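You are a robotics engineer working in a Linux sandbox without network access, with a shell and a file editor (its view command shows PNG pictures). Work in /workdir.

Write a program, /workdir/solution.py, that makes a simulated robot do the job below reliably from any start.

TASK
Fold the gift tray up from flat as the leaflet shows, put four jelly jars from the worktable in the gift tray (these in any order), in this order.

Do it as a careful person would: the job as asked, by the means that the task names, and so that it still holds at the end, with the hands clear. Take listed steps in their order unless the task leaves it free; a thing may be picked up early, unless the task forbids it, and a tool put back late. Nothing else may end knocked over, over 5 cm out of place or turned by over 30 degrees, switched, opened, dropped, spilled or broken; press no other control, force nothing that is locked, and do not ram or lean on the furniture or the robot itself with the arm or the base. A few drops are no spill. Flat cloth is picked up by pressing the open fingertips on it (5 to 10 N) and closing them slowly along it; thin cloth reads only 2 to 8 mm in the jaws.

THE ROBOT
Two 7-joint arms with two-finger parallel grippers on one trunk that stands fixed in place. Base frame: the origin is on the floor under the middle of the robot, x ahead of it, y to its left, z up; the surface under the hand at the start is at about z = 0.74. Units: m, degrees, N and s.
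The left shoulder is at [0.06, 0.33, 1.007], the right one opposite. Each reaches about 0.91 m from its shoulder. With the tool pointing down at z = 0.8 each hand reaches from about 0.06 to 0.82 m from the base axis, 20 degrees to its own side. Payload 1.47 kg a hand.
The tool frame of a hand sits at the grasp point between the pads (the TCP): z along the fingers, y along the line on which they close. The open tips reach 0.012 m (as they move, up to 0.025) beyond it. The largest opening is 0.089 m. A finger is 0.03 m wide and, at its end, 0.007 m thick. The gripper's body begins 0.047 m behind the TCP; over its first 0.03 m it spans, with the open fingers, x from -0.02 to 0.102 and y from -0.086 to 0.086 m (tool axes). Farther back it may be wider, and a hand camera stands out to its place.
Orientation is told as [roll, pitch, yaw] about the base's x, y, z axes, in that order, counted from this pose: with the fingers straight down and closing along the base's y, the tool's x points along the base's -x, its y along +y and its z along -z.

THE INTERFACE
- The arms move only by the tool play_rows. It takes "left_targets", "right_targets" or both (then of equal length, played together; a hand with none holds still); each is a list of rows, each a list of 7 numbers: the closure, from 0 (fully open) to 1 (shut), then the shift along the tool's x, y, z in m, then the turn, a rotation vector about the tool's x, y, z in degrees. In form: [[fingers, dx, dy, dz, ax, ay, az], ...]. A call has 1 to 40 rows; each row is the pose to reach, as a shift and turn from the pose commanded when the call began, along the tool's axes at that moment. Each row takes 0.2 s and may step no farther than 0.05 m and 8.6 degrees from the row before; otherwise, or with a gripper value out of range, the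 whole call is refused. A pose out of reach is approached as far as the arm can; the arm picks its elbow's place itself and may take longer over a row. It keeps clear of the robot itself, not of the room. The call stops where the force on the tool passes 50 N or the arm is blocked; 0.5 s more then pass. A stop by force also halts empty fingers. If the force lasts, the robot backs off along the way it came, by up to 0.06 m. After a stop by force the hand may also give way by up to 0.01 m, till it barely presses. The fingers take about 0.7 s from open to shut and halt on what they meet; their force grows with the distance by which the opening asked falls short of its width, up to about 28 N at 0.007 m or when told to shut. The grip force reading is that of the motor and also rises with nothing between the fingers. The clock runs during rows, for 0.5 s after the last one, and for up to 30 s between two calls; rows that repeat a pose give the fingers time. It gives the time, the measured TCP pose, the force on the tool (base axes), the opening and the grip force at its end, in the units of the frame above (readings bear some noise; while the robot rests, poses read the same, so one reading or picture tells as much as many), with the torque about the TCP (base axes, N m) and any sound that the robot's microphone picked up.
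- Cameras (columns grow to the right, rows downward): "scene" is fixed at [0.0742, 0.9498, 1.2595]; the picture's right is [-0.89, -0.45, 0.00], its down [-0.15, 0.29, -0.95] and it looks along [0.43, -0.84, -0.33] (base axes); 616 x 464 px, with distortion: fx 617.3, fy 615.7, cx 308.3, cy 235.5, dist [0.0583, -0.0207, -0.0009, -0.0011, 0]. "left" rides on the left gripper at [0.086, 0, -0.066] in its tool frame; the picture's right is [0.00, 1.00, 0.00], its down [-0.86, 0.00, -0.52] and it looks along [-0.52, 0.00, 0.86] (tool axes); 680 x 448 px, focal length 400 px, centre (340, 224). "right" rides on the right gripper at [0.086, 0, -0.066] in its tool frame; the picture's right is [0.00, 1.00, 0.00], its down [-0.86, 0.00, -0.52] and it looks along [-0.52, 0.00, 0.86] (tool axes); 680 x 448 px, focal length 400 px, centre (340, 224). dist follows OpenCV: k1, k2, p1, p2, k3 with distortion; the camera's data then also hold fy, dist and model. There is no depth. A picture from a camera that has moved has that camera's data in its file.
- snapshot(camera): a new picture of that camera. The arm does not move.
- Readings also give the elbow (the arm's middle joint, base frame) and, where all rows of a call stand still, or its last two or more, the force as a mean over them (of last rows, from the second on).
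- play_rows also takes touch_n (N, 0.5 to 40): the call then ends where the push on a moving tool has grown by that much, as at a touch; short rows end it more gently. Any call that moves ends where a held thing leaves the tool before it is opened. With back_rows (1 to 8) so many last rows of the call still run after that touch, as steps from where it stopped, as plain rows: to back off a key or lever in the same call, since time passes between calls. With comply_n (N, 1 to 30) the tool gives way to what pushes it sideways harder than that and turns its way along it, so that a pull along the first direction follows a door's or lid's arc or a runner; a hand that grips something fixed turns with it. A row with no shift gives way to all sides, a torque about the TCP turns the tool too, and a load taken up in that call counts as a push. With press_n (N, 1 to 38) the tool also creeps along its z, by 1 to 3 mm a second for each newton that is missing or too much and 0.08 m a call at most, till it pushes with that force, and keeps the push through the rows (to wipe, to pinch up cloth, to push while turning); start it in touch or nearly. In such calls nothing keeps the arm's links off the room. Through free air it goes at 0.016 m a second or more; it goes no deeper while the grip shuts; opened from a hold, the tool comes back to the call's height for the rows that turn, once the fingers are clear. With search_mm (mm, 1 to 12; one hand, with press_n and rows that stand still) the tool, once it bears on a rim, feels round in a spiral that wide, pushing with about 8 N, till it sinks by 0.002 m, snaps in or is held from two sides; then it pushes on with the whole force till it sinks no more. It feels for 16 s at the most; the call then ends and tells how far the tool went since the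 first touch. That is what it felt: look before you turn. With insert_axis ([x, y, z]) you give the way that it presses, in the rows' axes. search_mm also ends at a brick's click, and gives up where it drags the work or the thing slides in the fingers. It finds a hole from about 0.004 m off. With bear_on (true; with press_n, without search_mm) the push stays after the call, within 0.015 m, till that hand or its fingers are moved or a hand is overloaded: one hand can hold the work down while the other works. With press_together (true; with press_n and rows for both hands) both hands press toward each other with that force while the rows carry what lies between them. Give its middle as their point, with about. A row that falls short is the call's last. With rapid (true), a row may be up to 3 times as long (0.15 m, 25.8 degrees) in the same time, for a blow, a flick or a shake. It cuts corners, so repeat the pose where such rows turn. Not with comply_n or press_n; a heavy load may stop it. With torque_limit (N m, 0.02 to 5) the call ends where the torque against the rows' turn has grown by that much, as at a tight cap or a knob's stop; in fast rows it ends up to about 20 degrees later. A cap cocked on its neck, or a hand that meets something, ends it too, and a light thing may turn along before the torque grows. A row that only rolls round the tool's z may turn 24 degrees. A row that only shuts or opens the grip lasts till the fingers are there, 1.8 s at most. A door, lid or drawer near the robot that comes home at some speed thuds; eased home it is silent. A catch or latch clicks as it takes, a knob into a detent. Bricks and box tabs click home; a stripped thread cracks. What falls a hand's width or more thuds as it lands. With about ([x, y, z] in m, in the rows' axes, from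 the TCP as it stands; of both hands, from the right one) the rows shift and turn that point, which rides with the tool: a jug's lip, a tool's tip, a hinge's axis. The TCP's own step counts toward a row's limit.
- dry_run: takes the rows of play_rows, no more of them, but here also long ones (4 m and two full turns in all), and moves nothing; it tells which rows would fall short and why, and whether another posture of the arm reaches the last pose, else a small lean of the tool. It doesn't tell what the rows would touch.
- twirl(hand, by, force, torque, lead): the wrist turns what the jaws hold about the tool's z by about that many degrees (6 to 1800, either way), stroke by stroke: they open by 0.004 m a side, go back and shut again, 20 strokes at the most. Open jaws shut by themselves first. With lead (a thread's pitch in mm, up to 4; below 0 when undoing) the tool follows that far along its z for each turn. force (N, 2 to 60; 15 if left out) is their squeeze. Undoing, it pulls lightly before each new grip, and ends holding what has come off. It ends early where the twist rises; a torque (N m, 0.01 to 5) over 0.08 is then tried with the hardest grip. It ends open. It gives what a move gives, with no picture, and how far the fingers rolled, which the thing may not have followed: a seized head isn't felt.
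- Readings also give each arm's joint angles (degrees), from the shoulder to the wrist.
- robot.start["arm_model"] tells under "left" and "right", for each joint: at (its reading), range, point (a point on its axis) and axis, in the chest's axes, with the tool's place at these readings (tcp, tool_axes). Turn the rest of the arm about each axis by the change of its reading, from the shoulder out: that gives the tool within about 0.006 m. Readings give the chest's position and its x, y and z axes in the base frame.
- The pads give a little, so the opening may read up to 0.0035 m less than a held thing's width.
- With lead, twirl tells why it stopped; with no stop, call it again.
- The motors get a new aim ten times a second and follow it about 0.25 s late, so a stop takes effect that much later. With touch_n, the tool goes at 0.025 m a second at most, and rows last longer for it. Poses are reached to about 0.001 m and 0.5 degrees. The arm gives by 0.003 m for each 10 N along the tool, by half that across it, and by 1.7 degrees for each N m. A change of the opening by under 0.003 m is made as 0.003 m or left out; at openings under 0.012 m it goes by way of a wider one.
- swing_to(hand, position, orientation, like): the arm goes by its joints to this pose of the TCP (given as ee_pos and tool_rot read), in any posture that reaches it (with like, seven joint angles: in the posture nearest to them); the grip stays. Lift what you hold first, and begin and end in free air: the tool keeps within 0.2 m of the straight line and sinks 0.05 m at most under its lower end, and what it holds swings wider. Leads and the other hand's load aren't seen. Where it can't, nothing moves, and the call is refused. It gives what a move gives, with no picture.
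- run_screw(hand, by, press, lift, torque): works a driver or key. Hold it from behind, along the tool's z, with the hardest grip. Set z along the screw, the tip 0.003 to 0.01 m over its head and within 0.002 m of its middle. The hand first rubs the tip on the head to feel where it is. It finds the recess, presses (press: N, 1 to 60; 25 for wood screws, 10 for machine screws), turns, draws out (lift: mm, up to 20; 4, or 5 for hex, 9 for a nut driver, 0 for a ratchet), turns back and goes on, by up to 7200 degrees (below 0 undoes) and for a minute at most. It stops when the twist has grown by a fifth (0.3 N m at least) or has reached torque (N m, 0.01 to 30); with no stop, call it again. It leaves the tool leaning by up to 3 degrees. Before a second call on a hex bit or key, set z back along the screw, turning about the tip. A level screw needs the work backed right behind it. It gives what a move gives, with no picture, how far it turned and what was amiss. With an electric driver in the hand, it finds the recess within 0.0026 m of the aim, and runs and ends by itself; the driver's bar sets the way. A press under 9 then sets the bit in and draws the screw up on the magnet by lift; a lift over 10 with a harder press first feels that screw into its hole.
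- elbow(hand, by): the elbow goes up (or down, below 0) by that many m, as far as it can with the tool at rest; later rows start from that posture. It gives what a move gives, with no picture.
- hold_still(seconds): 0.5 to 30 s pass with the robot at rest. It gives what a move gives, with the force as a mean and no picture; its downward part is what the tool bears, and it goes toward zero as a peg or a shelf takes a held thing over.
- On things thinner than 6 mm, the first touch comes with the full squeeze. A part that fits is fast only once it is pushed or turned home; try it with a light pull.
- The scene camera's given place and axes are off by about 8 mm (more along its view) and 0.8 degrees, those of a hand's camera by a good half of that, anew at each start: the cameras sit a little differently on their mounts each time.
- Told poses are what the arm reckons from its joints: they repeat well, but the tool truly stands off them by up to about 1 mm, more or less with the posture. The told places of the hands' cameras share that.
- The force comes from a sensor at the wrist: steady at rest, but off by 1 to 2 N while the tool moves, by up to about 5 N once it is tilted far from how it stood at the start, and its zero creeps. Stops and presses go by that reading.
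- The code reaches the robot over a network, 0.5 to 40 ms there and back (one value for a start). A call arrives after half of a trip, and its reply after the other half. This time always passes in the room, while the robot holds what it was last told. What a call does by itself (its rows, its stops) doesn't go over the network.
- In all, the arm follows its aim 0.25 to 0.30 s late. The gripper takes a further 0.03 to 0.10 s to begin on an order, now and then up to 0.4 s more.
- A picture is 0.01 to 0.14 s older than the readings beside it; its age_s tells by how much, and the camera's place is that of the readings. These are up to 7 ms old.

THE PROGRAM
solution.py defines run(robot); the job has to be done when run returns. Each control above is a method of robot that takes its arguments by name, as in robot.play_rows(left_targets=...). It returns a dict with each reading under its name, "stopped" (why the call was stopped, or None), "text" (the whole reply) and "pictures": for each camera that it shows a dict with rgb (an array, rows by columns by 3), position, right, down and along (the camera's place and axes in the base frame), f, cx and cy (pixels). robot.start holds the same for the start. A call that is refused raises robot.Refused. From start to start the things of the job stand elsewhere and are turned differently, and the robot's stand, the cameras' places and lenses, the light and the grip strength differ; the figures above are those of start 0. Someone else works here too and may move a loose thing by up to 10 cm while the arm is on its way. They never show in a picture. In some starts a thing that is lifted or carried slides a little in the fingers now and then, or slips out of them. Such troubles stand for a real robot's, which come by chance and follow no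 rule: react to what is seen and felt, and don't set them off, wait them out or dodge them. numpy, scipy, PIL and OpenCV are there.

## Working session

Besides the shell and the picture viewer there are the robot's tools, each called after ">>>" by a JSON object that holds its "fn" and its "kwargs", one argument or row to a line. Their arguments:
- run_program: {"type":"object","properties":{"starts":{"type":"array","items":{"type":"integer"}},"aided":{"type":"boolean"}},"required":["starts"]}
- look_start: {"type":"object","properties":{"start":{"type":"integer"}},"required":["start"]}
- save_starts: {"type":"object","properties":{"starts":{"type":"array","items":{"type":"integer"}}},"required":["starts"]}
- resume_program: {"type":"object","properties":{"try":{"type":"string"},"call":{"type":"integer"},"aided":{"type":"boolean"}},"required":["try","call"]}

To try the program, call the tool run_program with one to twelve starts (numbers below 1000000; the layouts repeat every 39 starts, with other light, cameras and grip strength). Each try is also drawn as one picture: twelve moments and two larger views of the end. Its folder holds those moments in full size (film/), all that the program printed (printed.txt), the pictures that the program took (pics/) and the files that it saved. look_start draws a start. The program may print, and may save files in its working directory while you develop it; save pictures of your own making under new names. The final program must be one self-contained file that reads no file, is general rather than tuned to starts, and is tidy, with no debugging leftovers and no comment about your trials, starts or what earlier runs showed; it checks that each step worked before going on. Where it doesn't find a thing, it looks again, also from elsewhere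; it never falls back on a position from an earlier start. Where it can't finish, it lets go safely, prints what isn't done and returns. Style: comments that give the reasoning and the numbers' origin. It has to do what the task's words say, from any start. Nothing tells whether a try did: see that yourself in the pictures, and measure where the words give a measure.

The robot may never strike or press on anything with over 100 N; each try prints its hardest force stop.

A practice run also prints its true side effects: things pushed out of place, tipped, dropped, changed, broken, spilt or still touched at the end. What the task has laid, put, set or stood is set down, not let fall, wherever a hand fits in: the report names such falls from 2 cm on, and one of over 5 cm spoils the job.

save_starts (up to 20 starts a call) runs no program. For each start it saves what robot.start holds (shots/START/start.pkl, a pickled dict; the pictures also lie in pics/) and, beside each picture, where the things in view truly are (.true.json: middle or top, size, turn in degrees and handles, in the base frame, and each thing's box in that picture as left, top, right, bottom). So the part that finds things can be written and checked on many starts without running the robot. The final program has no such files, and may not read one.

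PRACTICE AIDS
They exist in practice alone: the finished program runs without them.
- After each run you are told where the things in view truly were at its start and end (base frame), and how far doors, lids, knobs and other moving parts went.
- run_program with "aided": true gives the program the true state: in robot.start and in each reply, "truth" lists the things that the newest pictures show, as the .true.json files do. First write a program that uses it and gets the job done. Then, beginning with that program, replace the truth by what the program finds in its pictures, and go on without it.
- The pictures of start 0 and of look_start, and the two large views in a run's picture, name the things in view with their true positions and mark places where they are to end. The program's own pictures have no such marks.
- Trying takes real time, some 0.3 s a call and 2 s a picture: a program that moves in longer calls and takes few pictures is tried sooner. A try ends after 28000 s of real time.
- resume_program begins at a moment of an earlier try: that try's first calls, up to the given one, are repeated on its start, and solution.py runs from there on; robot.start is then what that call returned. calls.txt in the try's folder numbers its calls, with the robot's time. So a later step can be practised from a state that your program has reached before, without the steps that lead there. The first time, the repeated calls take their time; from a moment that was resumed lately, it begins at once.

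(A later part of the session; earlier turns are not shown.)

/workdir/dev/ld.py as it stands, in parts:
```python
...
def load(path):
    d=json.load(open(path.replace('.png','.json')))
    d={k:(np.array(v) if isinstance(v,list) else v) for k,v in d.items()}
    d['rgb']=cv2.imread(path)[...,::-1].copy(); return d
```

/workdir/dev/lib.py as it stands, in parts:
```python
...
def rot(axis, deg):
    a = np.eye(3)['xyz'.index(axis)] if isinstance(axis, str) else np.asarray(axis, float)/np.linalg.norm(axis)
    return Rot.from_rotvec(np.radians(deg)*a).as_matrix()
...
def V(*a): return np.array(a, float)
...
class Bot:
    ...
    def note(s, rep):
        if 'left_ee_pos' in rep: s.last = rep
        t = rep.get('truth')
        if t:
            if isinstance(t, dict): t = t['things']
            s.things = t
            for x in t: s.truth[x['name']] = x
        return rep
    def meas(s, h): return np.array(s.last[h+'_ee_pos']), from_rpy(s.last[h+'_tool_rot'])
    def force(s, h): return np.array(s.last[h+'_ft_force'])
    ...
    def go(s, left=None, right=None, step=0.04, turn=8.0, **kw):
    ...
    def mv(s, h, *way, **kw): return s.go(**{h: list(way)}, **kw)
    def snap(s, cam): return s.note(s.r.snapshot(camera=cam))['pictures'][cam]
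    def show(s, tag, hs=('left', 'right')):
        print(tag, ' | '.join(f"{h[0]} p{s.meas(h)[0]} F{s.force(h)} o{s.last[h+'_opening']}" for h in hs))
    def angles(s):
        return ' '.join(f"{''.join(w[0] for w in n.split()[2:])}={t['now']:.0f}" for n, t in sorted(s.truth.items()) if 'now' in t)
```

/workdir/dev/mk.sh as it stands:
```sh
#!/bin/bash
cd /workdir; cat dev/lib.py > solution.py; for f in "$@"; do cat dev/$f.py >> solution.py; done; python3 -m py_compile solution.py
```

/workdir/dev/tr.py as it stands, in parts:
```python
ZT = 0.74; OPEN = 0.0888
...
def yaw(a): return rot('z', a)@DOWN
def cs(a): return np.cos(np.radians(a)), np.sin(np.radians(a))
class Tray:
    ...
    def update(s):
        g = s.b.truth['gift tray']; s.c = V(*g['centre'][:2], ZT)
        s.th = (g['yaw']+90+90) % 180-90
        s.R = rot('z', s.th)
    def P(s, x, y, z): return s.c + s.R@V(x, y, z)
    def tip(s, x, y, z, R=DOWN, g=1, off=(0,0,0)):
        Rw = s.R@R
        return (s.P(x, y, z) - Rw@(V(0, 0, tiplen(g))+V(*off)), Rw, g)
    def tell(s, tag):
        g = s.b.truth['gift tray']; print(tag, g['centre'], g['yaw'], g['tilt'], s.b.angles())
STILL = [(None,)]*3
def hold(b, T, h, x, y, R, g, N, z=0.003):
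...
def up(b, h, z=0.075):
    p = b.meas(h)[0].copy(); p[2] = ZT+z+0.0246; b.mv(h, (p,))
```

View /workdir/start0/pics/000_scene.png

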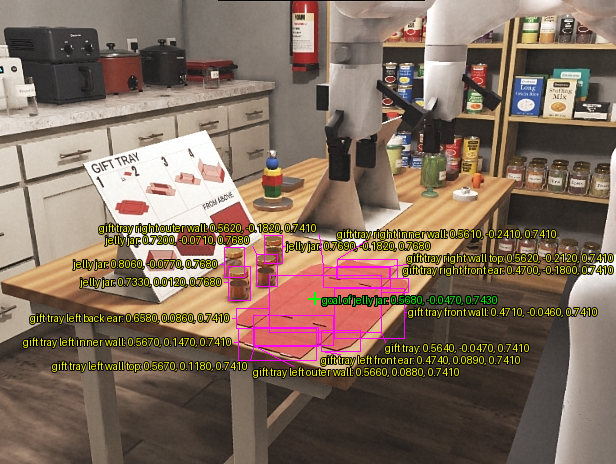

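```bash
cd /workdir; cat runs/014_start0/printed.txt; cat runs/014_start0/calls.txt | head -70; python3 -c "
import json
print(json.dumps(json.load(open('shots/0/pics/000_scene.true.json')),indent=0)[:5000].replace('\n',' '))"
```

```text
dragged [0.48, -0.015, 0.741] -89.0 0 bw=0 fw=0 lbe=0 lfe=0 liw=0 low=0 lwt=0 rbe=0 rfe=0 riw=-0 row=0 rwt=0
hold [-8.   4.7 24. ] -> [-2.8  2.2 24.5] [ 1.8 -0.9 -0.4]
10 [-2.3  0.4  0. ] [-2.   1.9 23.2] 8.3
20 [-2.8 -1.2 -0.7] [-1.9  1.8 23.5] 17.3
30 [-1.4  0.8 -0.9] [-1.8  1.4 24.1] 27.7
45 [-1.8 -0.5 -0.6] [-1.1  1.3 24. ] 42.5
60 [-2.  -0.3 -0.7] [-1.3  1.6 25.7] 57.0
lowered [0.487, -0.018, 0.765] -89.0 20 bw=20 fw=1 lbe=0 lfe=0 liw=-0 low=4 lwt=-0 rbe=0 rfe=0 riw=-0 row=2 rwt=-0
  SHORT left [-0.0047  0.0039 -0.0186] t: 34.8
free [0.476, -0.013, 0.741] -89.0 0 bw=20 fw=1 lbe=0 lfe=0 liw=-0 low=0 lwt=-0 rbe=0 rfe=-0 riw=-0 row=0 rwt=-0
hold [-10.    5.5  31.2] -> [-5.7  3.1 33.8] [ 1.  -1.2 -0.9]
10 [-2.9  0.  -1.8] 5.0 [0.477, -0.014, 0.741] -89.0
20 [-3.2 -0.6 -3.7] 12.0 [0.478, -0.014, 0.741] -89.0
30 [-5.  -1.7 -4.1] 18.4 [0.479, -0.014, 0.741] -88.0
45 [-6.3 -3.3 -2.4] 31.8 [0.48, -0.014, 0.741] -88.0
60 [-7.6 -1.6  0.8] 47.5 [0.481, -0.015, 0.741] -87.0
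75 [-4.5  0.3 -0.3] 65.7 [0.481, -0.015, 0.741] -87.0
90 [-4.9 -0.4  2.2] 80.1 [0.481, -0.015, 0.741] -87.0
70 [-1.9  0.6 -1.2] 61.7 [0.481, -0.015, 0.741] -87.0
50 [-0.8  0.1  0.1] 41.6 [0.481, -0.015, 0.741] -87.0
105 [-5.  -0.6  2.5] 90.7 [0.481, -0.015, 0.741] -87.0
80 [-2.1  0.   0.2] 70.9 [0.481, -0.015, 0.741] -87.0
60 [-0.5  0.1 -0.5] 51.8 [0.481, -0.015, 0.741] -87.0
120 [-4.1 -0.6  3.1] 107.1 [0.481, -0.015, 0.741] -87.0
100 [-2.2  0.2 -0.1] 89.0 [0.481, -0.015, 0.741] -87.0
80 [-1.8 -0.6  0.6] 71.1 [0.481, -0.015, 0.741] -87.0
135 [-3.2  0.2  4.7] 123.0 [0.481, -0.015, 0.741] -87.0
110 [-2.5  0.9  0. ] 98.4 [0.481, -0.015, 0.741] -87.0
80 [-1.2  0.4 -0.2] 72.5 [0.481, -0.015, 0.741] -87.0
end [0.482, -0.015, 0.741] -87.0 0 bw=20 fw=73 lbe=0 lfe=-0 liw=-0 low=0 lwt=-0 rbe=0 rfe=-0 riw=-0 row=0 rwt=-0
1 0.1 s snapshot
2 5.5 s play_rows
3 7.6 s play_rows
4 8.7 s play_rows
5 12.3 s play_rows
6 13.1 s play_rows
7 13.2 s snapshot
8 15.1 s play_rows
9 15.8 s play_rows
10 16.9 s play_rows
11 18.1 s play_rows
12 19.2 s play_rows
13 19.2 s snapshot
14 21.4 s play_rows
15 22.8 s play_rows
16 24.1 s play_rows
17 25.4 s play_rows
18 26.9 s play_rows
19 28.4 s play_rows
20 31.6 s play_rows
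21 31.6 s snapshot
22 33.1 s play_rows
23 34.8 s play_rows
24 34.8 s snapshot
25 36.5 s play_rows
26 38.2 s play_rows
27 39.3 s play_rows
28 40.4 s play_rows
29 41.5 s play_rows
30 41.6 s snapshot
31 42.9 s play_rows
32 44.2 s play_rows
33 45.2 s play_rows
34 46.1 s play_rows
35 47.2 s play_rows
36 48.4 s play_rows
37 49.7 s play_rows
38 50.8 s play_rows
39 52.1 s play_rows
40 53.6 s play_rows
41 56.1 s play_rows
42 57.7 s play_rows
43 59.0 s play_rows
44 61.7 s play_rows
45 63.0 s play_rows
46 64.4 s play_rows
47 66.9 s play_rows
48 68.4 s play_rows
49 70.9 s play_rows
50 81.4 s hold_still
51 81.4 s snapshot
{ "time_s": 0.0, "things": [ { "name": "gift tray", "centre": [ 0.564, -0.047, 0.741 ], "size": [ 0.216, 0.133, 0.003 ], "yaw": -91.0, "tilt": 0, "foot_top_z": [ 0.74, 0.743 ], "box": [ 269, 275, 381, 332 ] }, { "name": "jelly jar", "centre": [ 0.733, 0.012, 0.768 ], "size": [ 0.043, 0.043, 0.056 ], "yaw": -73.0, "tilt": 0, "foot_top_z": [ 0.74, 0.796 ], "box": [ 228, 266, 250, 300 ] }, { "name": "gift tray inside", "top": [ 0.568, -0.047, 0.743 ], "size": [ 0.172, 0.106 ], "yaw": -91.0 }, { "name": "jelly jar", "centre": [ 0.806, -0.077, 0.768 ], "size": [ 0.043, 0.043, 0.056 ], "yaw": -88.0, "tilt": 0, "foot_top_z": [ 0.74, 0.796 ], "box": [ 224, 247, 244, 277 ] }, { "name": "jelly jar", "centre": [ 0.769, -0.182, 0.768 ], "size": [ 0.043, 0.043, 0.056 ], "yaw": -62.0, "tilt": 0, "foot_top_z": [ 0.74, 0.796 ], "box": [ 264, 235, 282, 263 ] }, { "name": "jelly jar", "centre": [ 0.72, -0.071, 0.768 ], "size": [ 0.043, 0.043, 0.056 ], "yaw": -85.0, "tilt": 0, "foot_top_z": [ 0.74, 0.796 ], "box": [ 256, 254, 277, 286 ] }, { "name": "gift tray right front ear", "centre": [ 0.47, -0.18, 0.741 ], "handles": [ [ 0.474, -0.205, 0.741 ] ], "moves": "turns", "axis": [ -1.0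, 0.02, 0.0 ], "pivot": [ 0.469, -0.151, 0.741 ], "now": 0.0, "shut_open": [ 90.0, 0.0 ], "box": [ 381, 278, 408, 292 ] }, { "name": "gift tray left front ear", "centre": [ 0.474, 0.089, 0.741 ], "handles": [ [ 0.479, 0.114, 0.741 ] ], "moves": "turns", "axis": [ 1.0, -0.02, 0.0 ], "pivot": [ 0.472, 0.059, 0.741 ], "now": 0.0, "shut_open": [ 90.0, 0.0 ], "box": [ 321, 330, 360, 351 ] }, { "name": "gift tray left wall top", "centre": [ 0.567, 0.118, 0.741 ], "moves": "turns", "axis": [ 1.0, -0.02, 0.0 ], "pivot": [ 0.567, 0.114, 0.741 ], "now": 0.0, "shut_open": [ 90.0, 0.0 ], "box": [ 254, 327, 318, 346 ] }, { "name": "gift tray left outer wall", "centre": [ 0.566, 0.088, 0.741 ], "moves": "turns", "axis": [ 1.0, -0.02, 0.0 ], "pivot": [ 0.566, 0.061, 0.741 ], "now": 0.0, "shut_open": [ 90.0, 0.0 ], "box": [ 253, 315, 333, 345 ] }, { "name": "gift tray right wall top", "centre": [ 0.562, -0.212, 0.741 ], "moves": "turns", "axis": [ -1.0, 0.02, 0.0 ], "pivot": [ 0.562, -0.208, 0.741 ], "now": 0.0, "shut_open": [ 90.0, 0.0 ], "box": [ 336, 266, 389, 278 ] }, { "name": "gift tray left inner wall", "centre": [ 0.567, 0.147, 0.741 ], "handles": [ [ 0.567, 0.165, 0.741 ] ], "moves": "turns", "axis": [ 1.0, -0.02, 0.0 ], "pivot": [ 0.567, 0.121, 0.741 ], "now": 0.0, "shut_open": [ 90.0, 0.0 ], "box": [ 238, 328, 316, 360 ] }, { "name": "gift tray right inner wall", "centre": [ 0.561, -0.241, 0.741 ], "handles": [ [ 0.561, -0.259, 0.741 ] ], "moves": "turns", "axis": [ -1.0, 0.02, 0.0 ], "pivot": [ 0.562, -0.215, 0.741 ], "now": 0.0, "shut_open": [ 90.0, 0.0 ], "box": [ 337, 259, 397, 278 ] }, { "name": "gift tray right outer wall", "centre": [ 0.562, -0.182, 0.741 ], "moves": "turns", "axis": [ -1.0, 0.02, 0.0 ], "pivot": [ 0.563, -0.155, 0.741 ], "now": 0.0, "shut_open": [ 90.0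, 0.0 ], "box": [ 323, 267, 390, 287 ] }, { "name": "gift tray front wall", "centre": [ 0.471, -0.046, 0.741 ], "moves": "turns", "axis": [ 0.02, 1.0, 0.0 ], "pivot": [ 0.498, -0.046, 0.741 ], "now": 0.0, "shut_open": [ 90.0, 0.0 ], "box": [ 334, 288, 404, 338 ] }, { "name": "gift tray left back ear", "centre": [ 0.658, 0.086, 0.741 ], "handles": [ [ 0.654, 0.111, 0.741 ] ], "moves": "turns", "axis": [ 1.0, -0.02, 0.0 ], "pivot": [ 0.66, 0.056, 0.741 ], "now": 0.0, "shut_open": [ 90.0, 0.0 ], "box": [ 236, 308, 269, 328 ] } ] }
```

View /workdir/runs/014_start0/film.png

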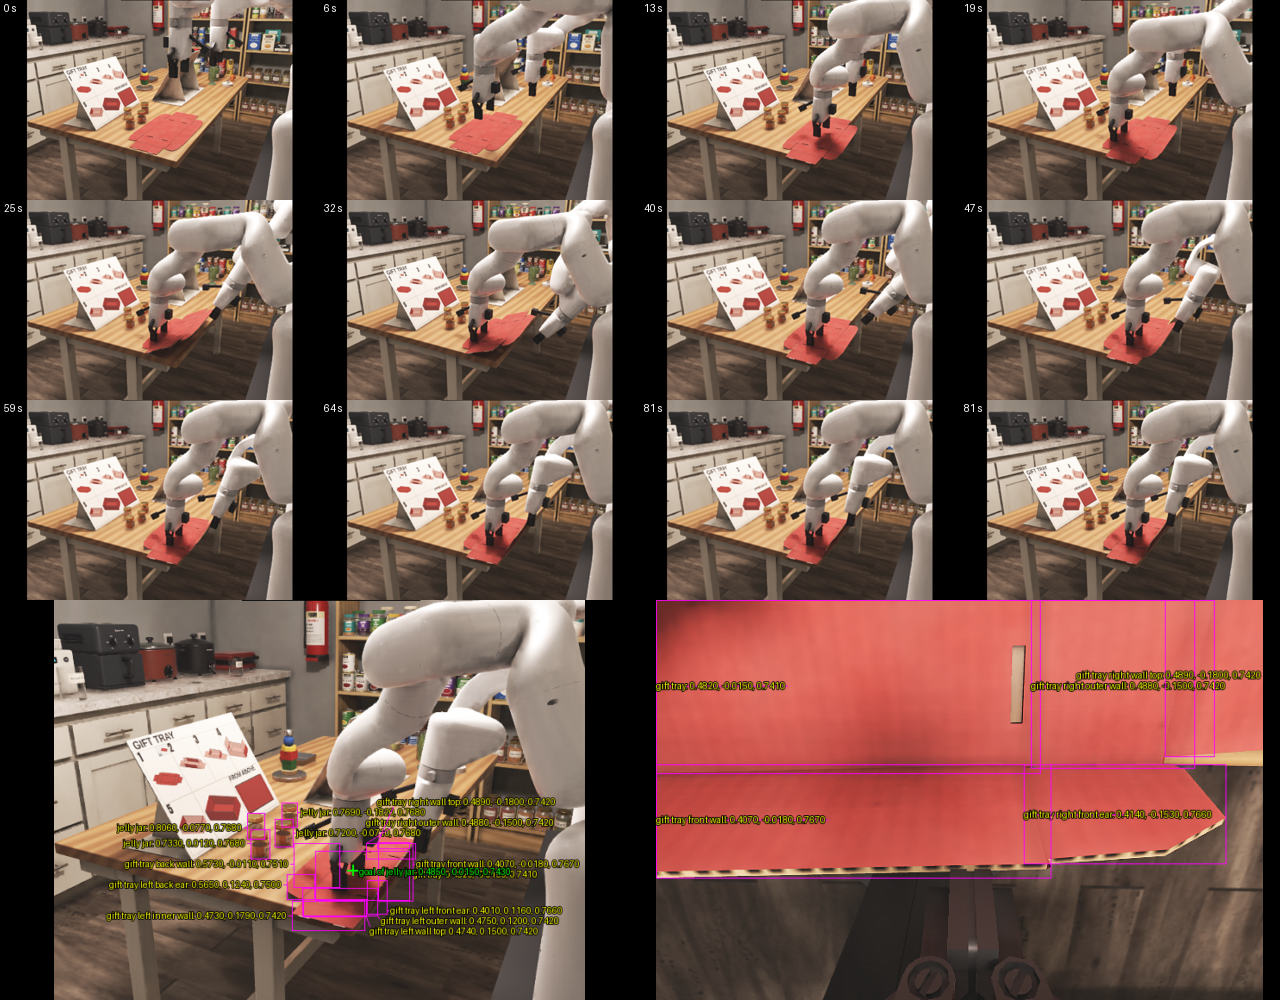

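```bash
cd /workdir; cat > dev/e7.py <<'EOF'
def ramp(T, hx, L, sgn, a, lean, y, R0, d=0.014):
    c, s_ = cs(a); out = V(sgn*c, 0, s_); under = V(sgn*s_, 0, -c)
    R = rot('y', sgn*lean)@R0
    H = V(hx, y, 0.0015)+0.0015*under
    p = H+L*out+d*R[:, 2] if a < 90-lean else H+(L-d)*out
    return T.tip(*p, R, 1, off=(-0.015*sgn*np.sign(R0[0, 0]), 0, 0))
def run(robot):
    b = Bot(robot); b.snap('scene'); T = Tray(b); R180=yaw(180)
    f=lambda a: ramp(T,-0.0664,0.0535,-1,a,max(0,40-a*0.4),-0.085,R180)
    last=80
    for a in (60,45,30,'w',135,'w',60,40,150,70,50,165,80,60,178,90,70,50,'w',178,'w',100,70,50,'w'):
        if a=='w':
            b.note(robot.hold_still(seconds=20))
        else:
            b.mv('right', *[f(x) for x in np.linspace(last,a,2+int(abs(a-last)/6))[1:]]); last=a
        print(a, b.force('right'), b.truth['gift tray front wall']['now'], b.truth['gift tray']['centre'], b.truth['gift tray']['yaw'])
    b.snap('scene'); T.tell('end')
EOF
dev/mk.sh tr e7
```

```text
(no output)
```

>>> {"fn": "resume_program", "kwargs": {
  "try": "014_start0",
  "call": 49,
  "aided": true
}}

```text
start 0: the program ran to its end; ended at 225 s after 27 calls; force stops 1, the hardest at 51 N; side effects: gift is still touched; picture: runs/015_start0/film.png
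truly, at the start (base frame, m): gift tray middle [0.564, -0.047, 0.741], turned -91.0 degrees; jelly jar middle [0.733, 0.012, 0.768], turned -73.0 degrees; gift tray inside top [0.568, -0.047, 0.743], turned -91.0 degrees; jelly jar middle [0.806, -0.077, 0.768], turned -88.0 degrees; jelly jar middle [0.769, -0.182, 0.768], turned -62.0 degrees; jelly jar middle [0.72, -0.071, 0.768], turned -85.0 degrees; gift tray right front ear middle [0.47, -0.18, 0.741], turned to 0.0 degrees (shut 90.0, open 0.0); gift tray left front ear middle [0.474, 0.089, 0.741], turned to 0.0 degrees (shut 90.0, open 0.0); gift tray left wall top middle [0.567, 0.118, 0.741], turned to 0.0 degrees (shut 90.0, open 0.0); gift tray left outer wall middle [0.566, 0.088, 0.741], turned to 0.0 degrees (shut 90.0, open 0.0); gift tray right wall top middle [0.562, -0.212, 0.741], turned to 0.0 degrees (shut 90.0, open 0.0); gift tray left inner wall middle [0.567, 0.147, 0.741], turned to 0.0 degrees (shut 90.0, open 0.0); gift tray right inner wall middle [0.561, -0.241, 0.741], turned to 0.0 degrees (shut 90.0, open 0.0); gift tray right outer wall middle [0.562, -0.182, 0.741], turned to 0.0 degrees (shut 90.0, open 0.0); gift tray front wall middle [0.471, -0.046, 0.741], turned to 0.0 degrees (shut 90.0, open 0.0); gift tray left back ear middle [0.658, 0.086, 0.741], turned to 0.0 degrees (shut 90.0, open 0.0)
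truly, at the end (base frame, m): gift tray middle [0.489, -0.014, 0.741], turned -86.0 degrees; jelly jar middle [0.733, 0.012, 0.768], turned -73.0 degrees; gift tray inside top [0.493, -0.013, 0.743], turned -86.0 degrees; jelly jar middle [0.806, -0.077, 0.768], turned -88.0 degrees; jelly jar middle [0.769, -0.182, 0.768], turned -62.0 degrees; jelly jar middle [0.72, -0.071, 0.768], turned -85.0 degrees; gift tray right front ear middle [0.415, -0.147, 0.769], turned to -40.4 degrees (shut 90.0, open 0.0); gift tray left outer wall middle [0.479, 0.121, 0.742], turned to 0.2 degrees (shut 90.0, open 0.0); gift tray front wall middle [0.425, -0.018, 0.768], turned to 95.7 degrees (shut 90.0, open 0.0); gift tray back wall middle [0.58, -0.007, 0.751], turned to 20.2 degrees (shut 90.0, open 0.0); gift tray left back ear middle [0.569, 0.127, 0.75], turned to 0.4 degrees (shut 90.0, open 0.0); gift tray left wall top middle [0.477, 0.151, 0.742], turned to -0.0 degrees (shut 90.0, open 0.0); gift tray left front ear middle [0.395, 0.106, 0.769], turned to -44.4 degrees (shut 90.0, open 0.0); gift tray right outer wall middle [0.499, -0.148, 0.742], turned to 0.2 degrees (shut 90.0, open 0.0); gift tray left inner wall middle [0.475, 0.18, 0.742], turned to -0.0 degrees (shut 90.0, open 0.0); gift tray right wall top middle [0.501, -0.178, 0.742], turned to -0.0 degrees (shut 90.0, open 0.0)
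truly, parts that move: gift tray right front ear turns from 90 (shut) to 0 (open) degrees: 0 at the start, -78.9 to 0 on the way, -40.4 at the end; gift tray left front ear turns from 90 (shut) to 0 (open) degrees: 0 at the start, -78.9 to 0 on the way, -44.4 at the end; gift tray left wall top turns from 90 (shut) to 0 (open) degrees: 0 at the start, 0 to 0 on the way, -0 at the end; gift tray left outer wall turns from 90 (shut) to 0 (open) degrees: 0 at the start, 0 to 4.6 on the way, 0.2 at the end; gift tray right wall top turns from 90 (shut) to 0 (open) degrees: 0 at the start, 0 to 0 on the way, -0 at the end; gift tray left inner wall turns from 90 (shut) to 0 (open) degrees: 0 at the start, 0 to 0 on the way, -0 at the end; gift tray right inner wall turns from 90 (shut) to 0 (open) degrees: 0 at the start, 0 to 0 on the way, -0 at the end; gift tray right outer wall turns from 90 (shut) to 0 (open) degrees: 0 at the start, 0 to 1.9 on the way, 0.2 at the end
60 [-0.1  0.2  0.1] 61.7 [0.481, -0.015, 0.741] -87.0
45 [ 0.2 -0.2  0.4] 61.7 [0.481, -0.015, 0.741] -87.0
30 [0.2 0.  0.6] 61.7 [0.481, -0.015, 0.741] -87.0
w [0.1 0.1 0.6] 61.7 [0.482, -0.015, 0.741] -87.0
135 [-4.4 -0.6  2. ] 132.9 [0.482, -0.015, 0.741] -87.0
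w [-3.8 -0.6  1.3] 133.2 [0.482, -0.015, 0.741] -87.0
60 [-0.1  0.   0.1] 79.1 [0.482, -0.015, 0.741] -87.0
40 [0.4 0.2 0.6] 79.1 [0.482, -0.015, 0.741] -87.0
150 [-8.4 -4.2 11.5] 142.3 [0.482, -0.015, 0.741] -87.0
70 [0.  0.2 0.2] 81.1 [0.482, -0.015, 0.741] -87.0
50 [0.1 0.1 0.2] 81.1 [0.482, -0.015, 0.741] -88.0
  SHORT right [-0.0036  0.0005  0.0085] t: 138.7
165 [-15.2  -6.6  22.8] 150.5 [0.482, -0.015, 0.741] -87.0
  SHORT right [ 0.0034 -0.0001 -0.0083] t: 142.2
80 [-0.1 -0.2  0. ] 86.6 [0.482, -0.015, 0.741] -88.0
60 [ 0.1  0.1 -0.3] 86.4 [0.482, -0.015, 0.741] -88.0
  SHORT right [-0.0024 -0.      0.0104] t: 148.2
178 [-15.   -7.3  26.7] 161.6 [0.482, -0.015, 0.741] -88.0
  stop: row 3 (right hand): the force on the tool passed its limit at 51
90 [-2.8 -1.5  8.4] 158.0 [0.485, -0.014, 0.741] -87.0
70 [0.1 0.  0.4] 90.8 [0.485, -0.014, 0.741] -87.0
50 [0.3 0.1 0.2] 90.8 [0.485, -0.014, 0.741] -87.0
w [-0.1 -0.1  0.2] 90.8 [0.486, -0.014, 0.741] -87.0
  SHORT right [-0.001  -0.0005  0.0087] t: 177.4
178 [-12.1  -6.7  29.3] 160.5 [0.488, -0.014, 0.741] -86.0
w [-11.3  -5.9  28.4] 160.7 [0.489, -0.013, 0.741] -86.0
  SHORT right [ 0.0002 -0.0012 -0.0122] t: 201.2
100 [-0.3 -0.1 -0.3] 95.8 [0.489, -0.013, 0.741] -86.0
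70 [-0.5 -0.1 -0.2] 95.7 [0.489, -0.013, 0.741] -86.0
50 [0.3 0.  0.1] 95.7 [0.489, -0.013, 0.741] -86.0
w [-0.1  0.   0.5] 95.7 [0.489, -0.014, 0.741] -86.0
end [0.489, -0.014, 0.741] -86.0 0 bw=20 fw=96 lbe=0 lfe=-44 liw=-0 low=0 lwt=-0 rfe=-40 riw=-0 row=0 rwt=-0
```

```bash
cd /workdir
cat > dev/st.py <<'EOF'
FRONT=0.42
Z=V(0,0,1); EX=V(1,0,0); EY=V(0,1,0)
def sync(b,h): b.cmd[h][:2]=b.meas(h)
def release(b,h,z=0.08):
    p,R,g=b.cmd[h]
    b.note(b.r.play_rows(**{h+'_targets':[[g,0,0,-d,0,0,0] for d in (0.01,0.02,0.035)]})); sync(b,h)
    up(b,h,z)
def flap(T, H, e, L, a, lean, R0, d=0.014):
    c,s_=cs(a); out=c*e+s_*Z; under=s_*e-c*Z
    R=rot(np.cross(Z,e),lean)@R0
    H=H+0.0015*Z+0.0015*under
    p=H+L*out+d*R[:,2] if a<90-lean else H+(L-d)*out
    return T.tip(*p,R,1,off=(-0.015*np.sign(R0[:,0]@e),0,0))
def sweep(f,a0,a1,step=6): return [f(x) for x in np.linspace(a0,a1,2+int(abs(a1-a0)/step))[1:]]
def shift(p,d): return (p[0]+V(*d),p[1],p[2])
def turn(b,h,a0,a1,p=None,g=None):
    p0=b.cmd[h][0]; p=p0 if p is None else p; n=int(abs(a1-a0)/45)+1
    b.mv(h,*[(p0+(p-p0)*k/n,yaw(a0+(a1-a0)*k/n),g) for k in range(1,n+1)])
def log(b,tag,h):
    g=b.truth['gift tray']; print(tag, b.force(h), g['centre'], g['yaw'], b.angles())
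def ear_pose(T,sx,sy,phi,R0,wall=85,z=0.02,r=0.047):
    cw,sw=cs(wall); upw=V(sx*cw,0,sw); inw=V(-sx*sw,0,cw)
    c,s_=cs(phi); d=c*sy*EY+s_*inw; n=s_*sy*EY-c*inw
    pts=[R0@V(x,y,0) for x,y in [(.015,.0065),(-.015,.0065),(.015,-.0065),(-.015,-.0065),(.008,.0125),(-.008,.0125),(.008,-.0125),(-.008,-.0125)]]
    sup=max(-p@n for p in pts)
    p=V(sx*0.0664,sy*0.105,0.0015)+0.035*upw+r*d+(sup+0.0015)*n
    return T.tip(p[0],p[1],z,R0,1)
EOF
cat > dev/e8.py <<'EOF'
def run(robot):
    b = Bot(robot); b.snap('scene'); T = Tray(b); R180=yaw(180)
    b.go(left=[(None,yaw(90)),(V(0.5,0.12,0.9),R180)], right=[(None,yaw(-90),1),(V(0.42,-0.22,0.9),R180,1)])
    goal=V(FRONT+0.036,0,ZT)
    for k in range(4):
        b.snap('scene'); T.update(); T.tell('drag')
        if np.linalg.norm(T.c-goal)<0.004 and abs(T.th)<1.5: break
        b.mv('left', T.tip(0.02,0,0.03,R180,0), T.tip(0.02,0,0.004,R180,0))
        b.mv('left', *STILL, press_n=8)
        T.c=goal.copy(); T.R=np.eye(3)
        p=T.tip(0.02,0,0.003,R180,0); p[0][2]=b.cmd['left'][0][2]
        b.mv('left', p, step=0.008, turn=3, press_n=8); b.show('dragged'); release(b,'left',0.02)
    b.mv('left', T.tip(0.092,0.05,0.02,R180,0)); hold(b,T,'left',0.092,0.05,R180,0,25); b.snap('scene'); T.update()
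    f=lambda a: flap(T,V(0.0664,-0.085,0),-EX,0.186,a,35-a*0.3,R180)
    p=f(-3); b.mv('right',shift(p,(-0.015,0,0.08)),shift(p,(-0.015,0,0)),p)
    b.mv('right',*sweep(f,-3,62,4),step=0.02); robot.hold_still(seconds=10); log(b,'lifted','right')
    b.mv('right',*sweep(f,62,25,4),step=0.02)
    p=f(25); b.mv('right',shift(p,(-0.02,0,0)),shift(p,(-0.03,0,0.04)))
    release(b,'left',0.05); b.snap('scene'); T.update(); T.tell('free')
    b.mv('left', T.tip(0.0,0.07,0.05,R180,1)); hold(b,T,'left',0.0,0.07,R180,1,35); b.snap('scene'); T.update()
    for sx in (-1,1):
        R0=R180 if sx<0 else yaw(0)
        f=lambda a: flap(T,V(sx*0.0664,-0.06,0),sx*EX,0.0535,a,max(0,40-a*0.4) if sx<0 else 0,R0)
        a0=-10 if sx<0 else 19
        p=f(a0)
        if sx>0: turn(b,'right',-180,0,p[0]+V(0.01,0,0.1))
        b.mv('right',shift(p,(sx*0.015,0,0.08)),shift(p,(sx*0.015,0,0)),p)
        last=a0
        for a in (45,90,120,130,135,140):
            b.mv('right',*sweep(f,last,a)); last=a; b.snap('right'); log(b,a,'right')
            if a==90: T.update()
        b.note(robot.hold_still(seconds=25)); log(b,'held','right')
        b.mv('right',*sweep(f,last,65)); up(b,'right',0.09); b.snap('scene'); T.update(); log(b,'rest','right')
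EOF
dev/mk.sh tr st e8
```

```text
(no output)
```

>>> {"fn": "run_program", "kwargs": {
  "starts": [0],
  "aided": true
}}

```text
start 0: the program ran to its end; ended at 132 s after 76 calls; force stops 0; side effects: gift is still touched; picture: runs/016_start0/film.png
truly, at the start (base frame, m): gift tray middle [0.564, -0.047, 0.741], turned -91.0 degrees; jelly jar middle [0.733, 0.012, 0.768], turned -73.0 degrees; gift tray inside top [0.568, -0.047, 0.743], turned -91.0 degrees; jelly jar middle [0.806, -0.077, 0.768], turned -88.0 degrees; jelly jar middle [0.769, -0.182, 0.768], turned -62.0 degrees; jelly jar middle [0.72, -0.071, 0.768], turned -85.0 degrees; gift tray right front ear middle [0.47, -0.18, 0.741], turned to 0.0 degrees (shut 90.0, open 0.0); gift tray left front ear middle [0.474, 0.089, 0.741], turned to 0.0 degrees (shut 90.0, open 0.0); gift tray left wall top middle [0.567, 0.118, 0.741], turned to 0.0 degrees (shut 90.0, open 0.0); gift tray left outer wall middle [0.566, 0.088, 0.741], turned to 0.0 degrees (shut 90.0, open 0.0); gift tray right wall top middle [0.562, -0.212, 0.741], turned to 0.0 degrees (shut 90.0, open 0.0); gift tray left inner wall middle [0.567, 0.147, 0.741], turned to 0.0 degrees (shut 90.0, open 0.0); gift tray right inner wall middle [0.561, -0.241, 0.741], turned to 0.0 degrees (shut 90.0, open 0.0); gift tray right outer wall middle [0.562, -0.182, 0.741], turned to 0.0 degrees (shut 90.0, open 0.0); gift tray front wall middle [0.471, -0.046, 0.741], turned to 0.0 degrees (shut 90.0, open 0.0); gift tray left back ear middle [0.658, 0.086, 0.741], turned to 0.0 degrees (shut 90.0, open 0.0)
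truly, at the end (base frame, m): gift tray middle [0.467, 0.001, 0.741], turned -90.0 degrees; jelly jar middle [0.733, 0.012, 0.768], turned -73.0 degrees; gift tray inside top [0.471, 0.001, 0.743], turned -90.0 degrees; jelly jar middle [0.806, -0.077, 0.768], turned -88.0 degrees; jelly jar middle [0.769, -0.182, 0.768], turned -62.0 degrees; jelly jar middle [0.72, -0.071, 0.768], turned -85.0 degrees; gift tray left outer wall middle [0.467, 0.136, 0.742], turned to 0.2 degrees (shut 90.0, open 0.0); gift tray left front ear middle [0.395, 0.135, 0.766], turned to -1.3 degrees (shut 90.0, open 0.0); gift tray left wall top middle [0.466, 0.165, 0.742], turned to -0.0 degrees (shut 90.0, open 0.0); gift tray front wall middle [0.396, 0.0, 0.768], turned to 80.4 degrees (shut 90.0, open 0.0); gift tray left back ear middle [0.556, 0.135, 0.753], turned to 0.1 degrees (shut 90.0, open 0.0); gift tray back wall middle [0.557, 0.001, 0.753], turned to 26.3 degrees (shut 90.0, open 0.0); gift tray left inner wall middle [0.466, 0.195, 0.742], turned to -0.0 degrees (shut 90.0, open 0.0); gift tray right front ear middle [0.396, -0.134, 0.766], turned to -1.3 degrees (shut 90.0, open 0.0); gift tray right outer wall middle [0.468, -0.134, 0.742], turned to 0.2 degrees (shut 90.0, open 0.0); gift tray right wall top middle [0.468, -0.164, 0.742], turned to -0.0 degrees (shut 90.0, open 0.0)
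truly, parts that move: gift tray right front ear turns from 90 (shut) to 0 (open) degrees: 0 at the start, -1.7 to 0 on the way, -1.3 at the end; gift tray left front ear turns from 90 (shut) to 0 (open) degrees: 0 at the start, -1.7 to 0 on the way, -1.3 at the end; gift tray left wall top turns from 90 (shut) to 0 (open) degrees: 0 at the start, 0 to 0 on the way, -0 at the end; gift tray left outer wall turns from 90 (shut) to 0 (open) degrees: 0 at the start, 0 to 3.7 on the way, 0.2 at the end; gift tray right wall top turns from 90 (shut) to 0 (open) degrees: 0 at the start, 0 to 0 on the way, -0 at the end; gift tray left inner wall turns from 90 (shut) to 0 (open) degrees: 0 at the start, 0 to 0 on the way, -0 at the end; gift tray right inner wall turns from 90 (shut) to 0 (open) degrees: 0 at the start, 0 to 0 on the way, -0 at the end; gift tray right outer wall turns from 90 (shut) to 0 (open) degrees: 0 at the start, 0 to 1.9 on the way, 0.2 at the end
8  2.1 32.6] [ 1.2 -0.7 -0.6]
45 [-5.6 -1.4 -2.2] [0.464, 0.001, 0.741] -91.0 bw=26 fw=36 lbe=0 lfe=0 liw=-0 low=1 lwt=-0 rbe=0 rfe=0 riw=-0 row=1 rwt=-0
90 [-3.9 -0.4  1.6] [0.466, 0.001, 0.741] -90.0 bw=26 fw=79 lbe=0 lfe=0 liw=-0 low=1 lwt=-0 rbe=0 rfe=0 riw=-0 row=1 rwt=-0
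120 [-4.9  0.2  2.4] [0.467, 0.001, 0.741] -90.0 bw=26 fw=115 lbe=0 lfe=0 liw=-0 low=1 lwt=-0 rbe=0 rfe=0 riw=-0 row=1 rwt=-0
130 [-3.6  1.4  3.2] [0.467, 0.001, 0.741] -90.0 bw=26 fw=126 lbe=0 lfe=0 liw=-0 low=0 lwt=-0 rbe=0 rfe=0 riw=-0 row=0 rwt=-0
135 [-3.4  0.4  2.7] [0.467, 0.001, 0.741] -90.0 bw=26 fw=131 lbe=0 lfe=-0 liw=-0 low=0 lwt=-0 rbe=0 rfe=-0 riw=-0 row=0 rwt=-0
140 [-4.2 -0.5  4.8] [0.467, 0.001, 0.741] -90.0 bw=26 fw=135 lbe=0 lfe=-1 liw=-0 low=0 lwt=-0 rbe=0 rfe=-1 riw=-0 row=0 rwt=-0
held [-2.8 -0.4  3.9] [0.467, 0.001, 0.741] -90.0 bw=26 fw=135 lbe=0 lfe=-2 liw=-0 low=0 lwt=-0 rbe=0 rfe=-2 riw=-0 row=0 rwt=-0
rest [-0.2  0.1  0.3] [0.467, 0.001, 0.741] -90.0 bw=26 fw=80 lbe=0 lfe=-1 liw=-0 low=0 lwt=-0 rbe=0 rfe=-1 riw=-0 row=0 rwt=-0
  SHORT right [-0.1582 -0.0001 -0.0085] t: 100.2
  SHORT right [-0.1478  0.0002  0.0917] t: 100.9
  SHORT right [-0.1357  0.0001  0.0709] t: 101.7
45 [ 0.8 -1.1 -0.3] [0.467, 0.001, 0.741] -90.0 bw=26 fw=80 lbe=0 lfe=-1 liw=-0 low=0 lwt=-0 rbe=0 rfe=-1 riw=-0 row=0 rwt=-0
  SHORT right [-0.0983  0.0001  0.0542] t: 102.4
90 [ 0.9 -1.4 -0.4] [0.467, 0.001, 0.741] -90.0 bw=26 fw=80 lbe=0 lfe=-1 liw=-0 low=0 lwt=-0 rbe=0 rfe=-1 riw=-0 row=0 rwt=-0
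  SHORT right [-0.0783  0.0001  0.0587] t: 103.2
120 [ 0.8 -1.2 -0.3] [0.467, 0.001, 0.741] -90.0 bw=26 fw=80 lbe=0 lfe=-1 liw=-0 low=0 lwt=-0 rbe=0 rfe=-1 riw=-0 row=0 rwt=-0
  SHORT right [-0.0726  0.0001  0.0624] t: 103.9
130 [ 1.  -1.2 -0.5] [0.467, 0.001, 0.741] -90.0 bw=26 fw=80 lbe=0 lfe=-1 liw=-0 low=0 lwt=-0 rbe=0 rfe=-1 riw=-0 row=0 rwt=-0
  SHORT right [-0.0699  0.0002  0.0647] t: 104.7
135 [ 0.9 -1.2 -0.4] [0.467, 0.001, 0.741] -90.0 bw=26 fw=80 lbe=0 lfe=-1 liw=-0 low=0 lwt=-0 rbe=0 rfe=-1 riw=-0 row=0 rwt=-0
  SHORT right [-0.0674  0.0001  0.0671] t: 105.4
140 [ 0.7 -1.4 -0.3] [0.467, 0.001, 0.741] -90.0 bw=26 fw=80 lbe=0 lfe=-1 liw=-0 low=0 lwt=-0 rbe=0 rfe=-1 riw=-0 row=0 rwt=-0
held [ 1.1 -1.2 -0.4] [0.467, 0.001, 0.741] -90.0 bw=26 fw=80 lbe=0 lfe=-1 liw=-0 low=0 lwt=-0 rbe=0 rfe=-1 riw=-0 row=0 rwt=-0
  SHORT right [-0.1207  0.0001  0.0598] t: 131.7
rest [ 0.9 -1.5  1.3] [0.467, 0.001, 0.741] -90.0 bw=26 fw=80 lbe=0 lfe=-1 liw=-0 low=0 lwt=-0 rbe=0 rfe=-1 riw=-0 row=0 rwt=-0
```

```bash
cd /workdir; head -22 runs/016_start0/printed.txt; sed -n 30,76p runs/016_start0/calls.txt | tr '\n' ';'
```

```text
drag [0.564, -0.047, 0.741] -91.0 0 fw=0 lbe=0 lfe=0 liw=0 low=0 lwt=0 rfe=0 riw=0 row=0 rwt=0
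dragged l p[ 0.4795 -0.0007  0.7546] F[ 2.8 -1.   6.5] o0.0895 | r p[ 0.4199 -0.22    0.9   ] F[-0.1  0.2 -0.3] o0.0
drag [0.465, -0.009, 0.741] -91.0 0 bw=0 fw=0 lbe=0 lfe=0 liw=0 low=0 lwt=0 rbe=0 rfe=0 riw=-0 row=0 rwt=-0
dragged l p[ 0.4783 -0.0017  0.755 ] F[ 1.6 -1.8  5.6] o0.0892 | r p[ 0.4199 -0.22    0.9   ] F[-0.2  0.  -0.2] o0.0
drag [0.459, -0.003, 0.741] -90.0 0 bw=0 fw=0 lbe=0 lfe=0 liw=0 low=0 lwt=0 rbe=0 rfe=0 riw=-0 row=0 rwt=-0
dragged l p[ 0.4783 -0.0007  0.755 ] F[ 1.3 -0.6  3.6] o0.0892 | r p[ 0.4199 -0.2199  0.9   ] F[0.  0.2 0. ] o0.0
drag [0.457, -0.002, 0.741] -90.0 0 bw=0 fw=0 lbe=0 lfe=0 liw=0 low=0 lwt=0 rbe=0 rfe=0 riw=-0 row=0 rwt=-0
hold [-8.7  4.6 24.9] -> [-1.9  2.  23.2] [ 1.9 -0.8 -0.9]
lifted [-2.8 -0.3  1.1] [0.494, -0.004, 0.799] -89.0 bw=59 fw=5 lbe=-1 lfe=0 liw=-0 low=3 lwt=0 rbe=0 rfe=0 riw=-0 row=1 rwt=-0
free [0.459, 0.003, 0.741] -93.0 0 bw=26 fw=1 lbe=0 lfe=0 liw=-0 low=1 lwt=-0 rbe=0 rfe=0 riw=-0 row=1 rwt=-0
hold [-11.6   8.3  34.7] -> [-2.8  2.1 32.6] [ 1.2 -0.7 -0.6]
45 [-5.6 -1.4 -2.2] [0.464, 0.001, 0.741] -91.0 bw=26 fw=36 lbe=0 lfe=0 liw=-0 low=1 lwt=-0 rbe=0 rfe=0 riw=-0 row=1 rwt=-0
90 [-3.9 -0.4  1.6] [0.466, 0.001, 0.741] -90.0 bw=26 fw=79 lbe=0 lfe=0 liw=-0 low=1 lwt=-0 rbe=0 rfe=0 riw=-0 row=1 rwt=-0
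120 [-4.9  0.2  2.4] [0.467, 0.001, 0.741] -90.0 bw=26 fw=115 lbe=0 lfe=0 liw=-0 low=1 lwt=-0 rbe=0 rfe=0 riw=-0 row=1 rwt=-0
130 [-3.6  1.4  3.2] [0.467, 0.001, 0.741] -90.0 bw=26 fw=126 lbe=0 lfe=0 liw=-0 low=0 lwt=-0 rbe=0 rfe=0 riw=-0 row=0 rwt=-0
135 [-3.4  0.4  2.7] [0.467, 0.001, 0.741] -90.0 bw=26 fw=131 lbe=0 lfe=-0 liw=-0 low=0 lwt=-0 rbe=0 rfe=-0 riw=-0 row=0 rwt=-0
140 [-4.2 -0.5  4.8] [0.467, 0.001, 0.741] -90.0 bw=26 fw=135 lbe=0 lfe=-1 liw=-0 low=0 lwt=-0 rbe=0 rfe=-1 riw=-0 row=0 rwt=-0
held [-2.8 -0.4  3.9] [0.467, 0.001, 0.741] -90.0 bw=26 fw=135 lbe=0 lfe=-2 liw=-0 low=0 lwt=-0 rbe=0 rfe=-2 riw=-0 row=0 rwt=-0
rest [-0.2  0.1  0.3] [0.467, 0.001, 0.741] -90.0 bw=26 fw=80 lbe=0 lfe=-1 liw=-0 low=0 lwt=-0 rbe=0 rfe=-1 riw=-0 row=0 rwt=-0
  SHORT right [-0.1582 -0.0001 -0.0085] t: 100.2
  SHORT right [-0.1478  0.0002  0.0917] t: 100.9
  SHORT right [-0.1357  0.0001  0.0709] t: 101.7
30 45.9 s hold_still;31 48.4 s play_rows;32 49.6 s play_rows;33 50.7 s play_rows;34 51.6 s play_rows;35 51.6 s snapshot;36 52.9 s play_rows;37 53.9 s play_rows;38 55.0 s play_rows;39 56.1 s play_rows;40 57.2 s play_rows;41 57.2 s snapshot;42 59.0 s play_rows;43 61.5 s play_rows;44 61.5 s snapshot;45 63.7 s play_rows;46 63.7 s snapshot;47 65.4 s play_rows;48 65.5 s snapshot;49 66.4 s play_rows;50 66.4 s snapshot;51 67.2 s play_rows;52 67.2 s snapshot;53 67.9 s play_rows;54 67.9 s snapshot;55 93.5 s hold_still;56 96.7 s play_rows;57 97.6 s play_rows;58 97.7 s snapshot;59 100.2 s play_rows;60 100.9 s play_rows;61 101.7 s play_rows;62 101.7 s snapshot;63 102.4 s play_rows;64 102.4 s snapshot;65 103.2 s play_rows;66 103.2 s snapshot;67 103.9 s play_rows;68 104.0 s snapshot;69 104.7 s play_rows;70 104.7 s snapshot;71 105.4 s play_rows;72 105.5 s snapshot;73 131.0 s hold_still;74 131.7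 s play_rows;75 132.5 s play_rows;76 132.5 s snapshot;
```

View /workdir/runs/016_start0/film.png

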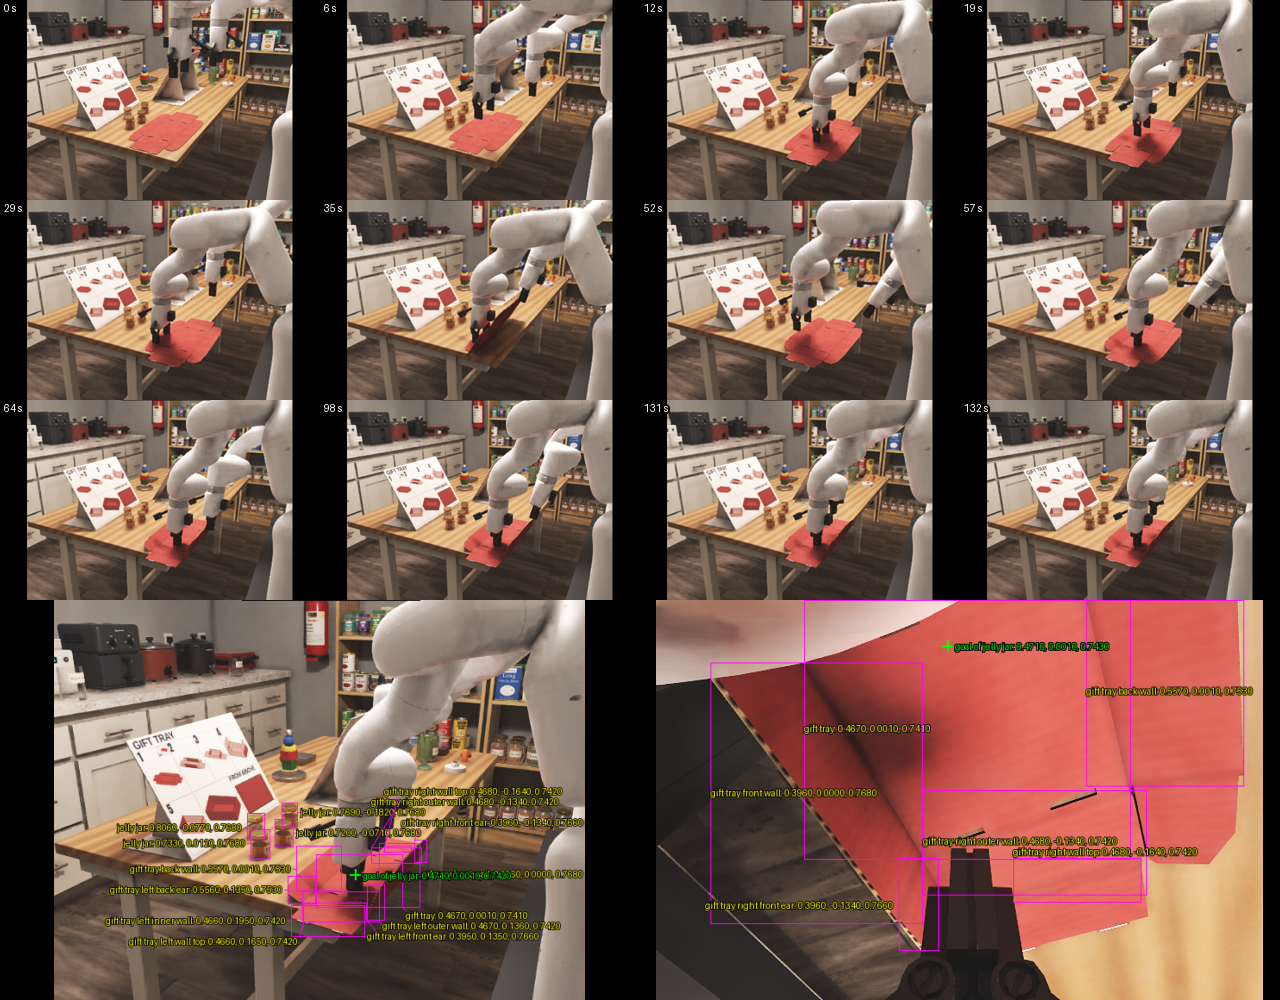

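```bash
cd /workdir; cat > dev/e9.py <<'EOF'
def run(robot):
    b = Bot(robot); b.snap('scene'); T = Tray(b); R180=yaw(180); R0=yaw(0)
    b.mv('right',(T.P(-0.03,-0.2,0.14),)); turn(b,'right',-180,0)
    sx=1
    f=lambda a: flap(T,V(sx*0.0664,-0.06,0),sx*EX,0.0535,a,0,R0)
    a0=24; p=f(a0)
    b.mv('right',shift(p,(sx*0.015,0,0.08)),shift(p,(sx*0.015,0,0)),p)
    last=a0
    for a in (45,90,130,140):
        b.mv('right',*sweep(f,last,a)); last=a; b.snap('right'); log(b,a,'right')
        if a==90: T.update()
    b.note(robot.hold_still(seconds=25)); log(b,'held','right')
    b.mv('right',*sweep(f,last,65)); up(b,'right',0.09); b.snap('scene'); T.update(); log(b,'rest','right')
    for sx in (1,-1):
        f=lambda a: ear_pose(T,sx,-1,a,R0,wall=81)
        p=f(-8); b.mv('right',shift(p,(0,0,0.06)),p); last=-8
        for a in (30,60,90,120,140,155):
            b.mv('right',*sweep(f,last,a,8)); last=a; b.snap('right'); log(b,a,'right')
        b.note(robot.hold_still(seconds=20)); log(b,'held','right')
        b.mv('right',*sweep(f,last,75,8)); up(b,'right',0.08); b.snap('scene'); b.snap('right'); T.update(); log(b,'rest','right')
EOF
dev/mk.sh tr st e9
```

```text
(no output)
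```

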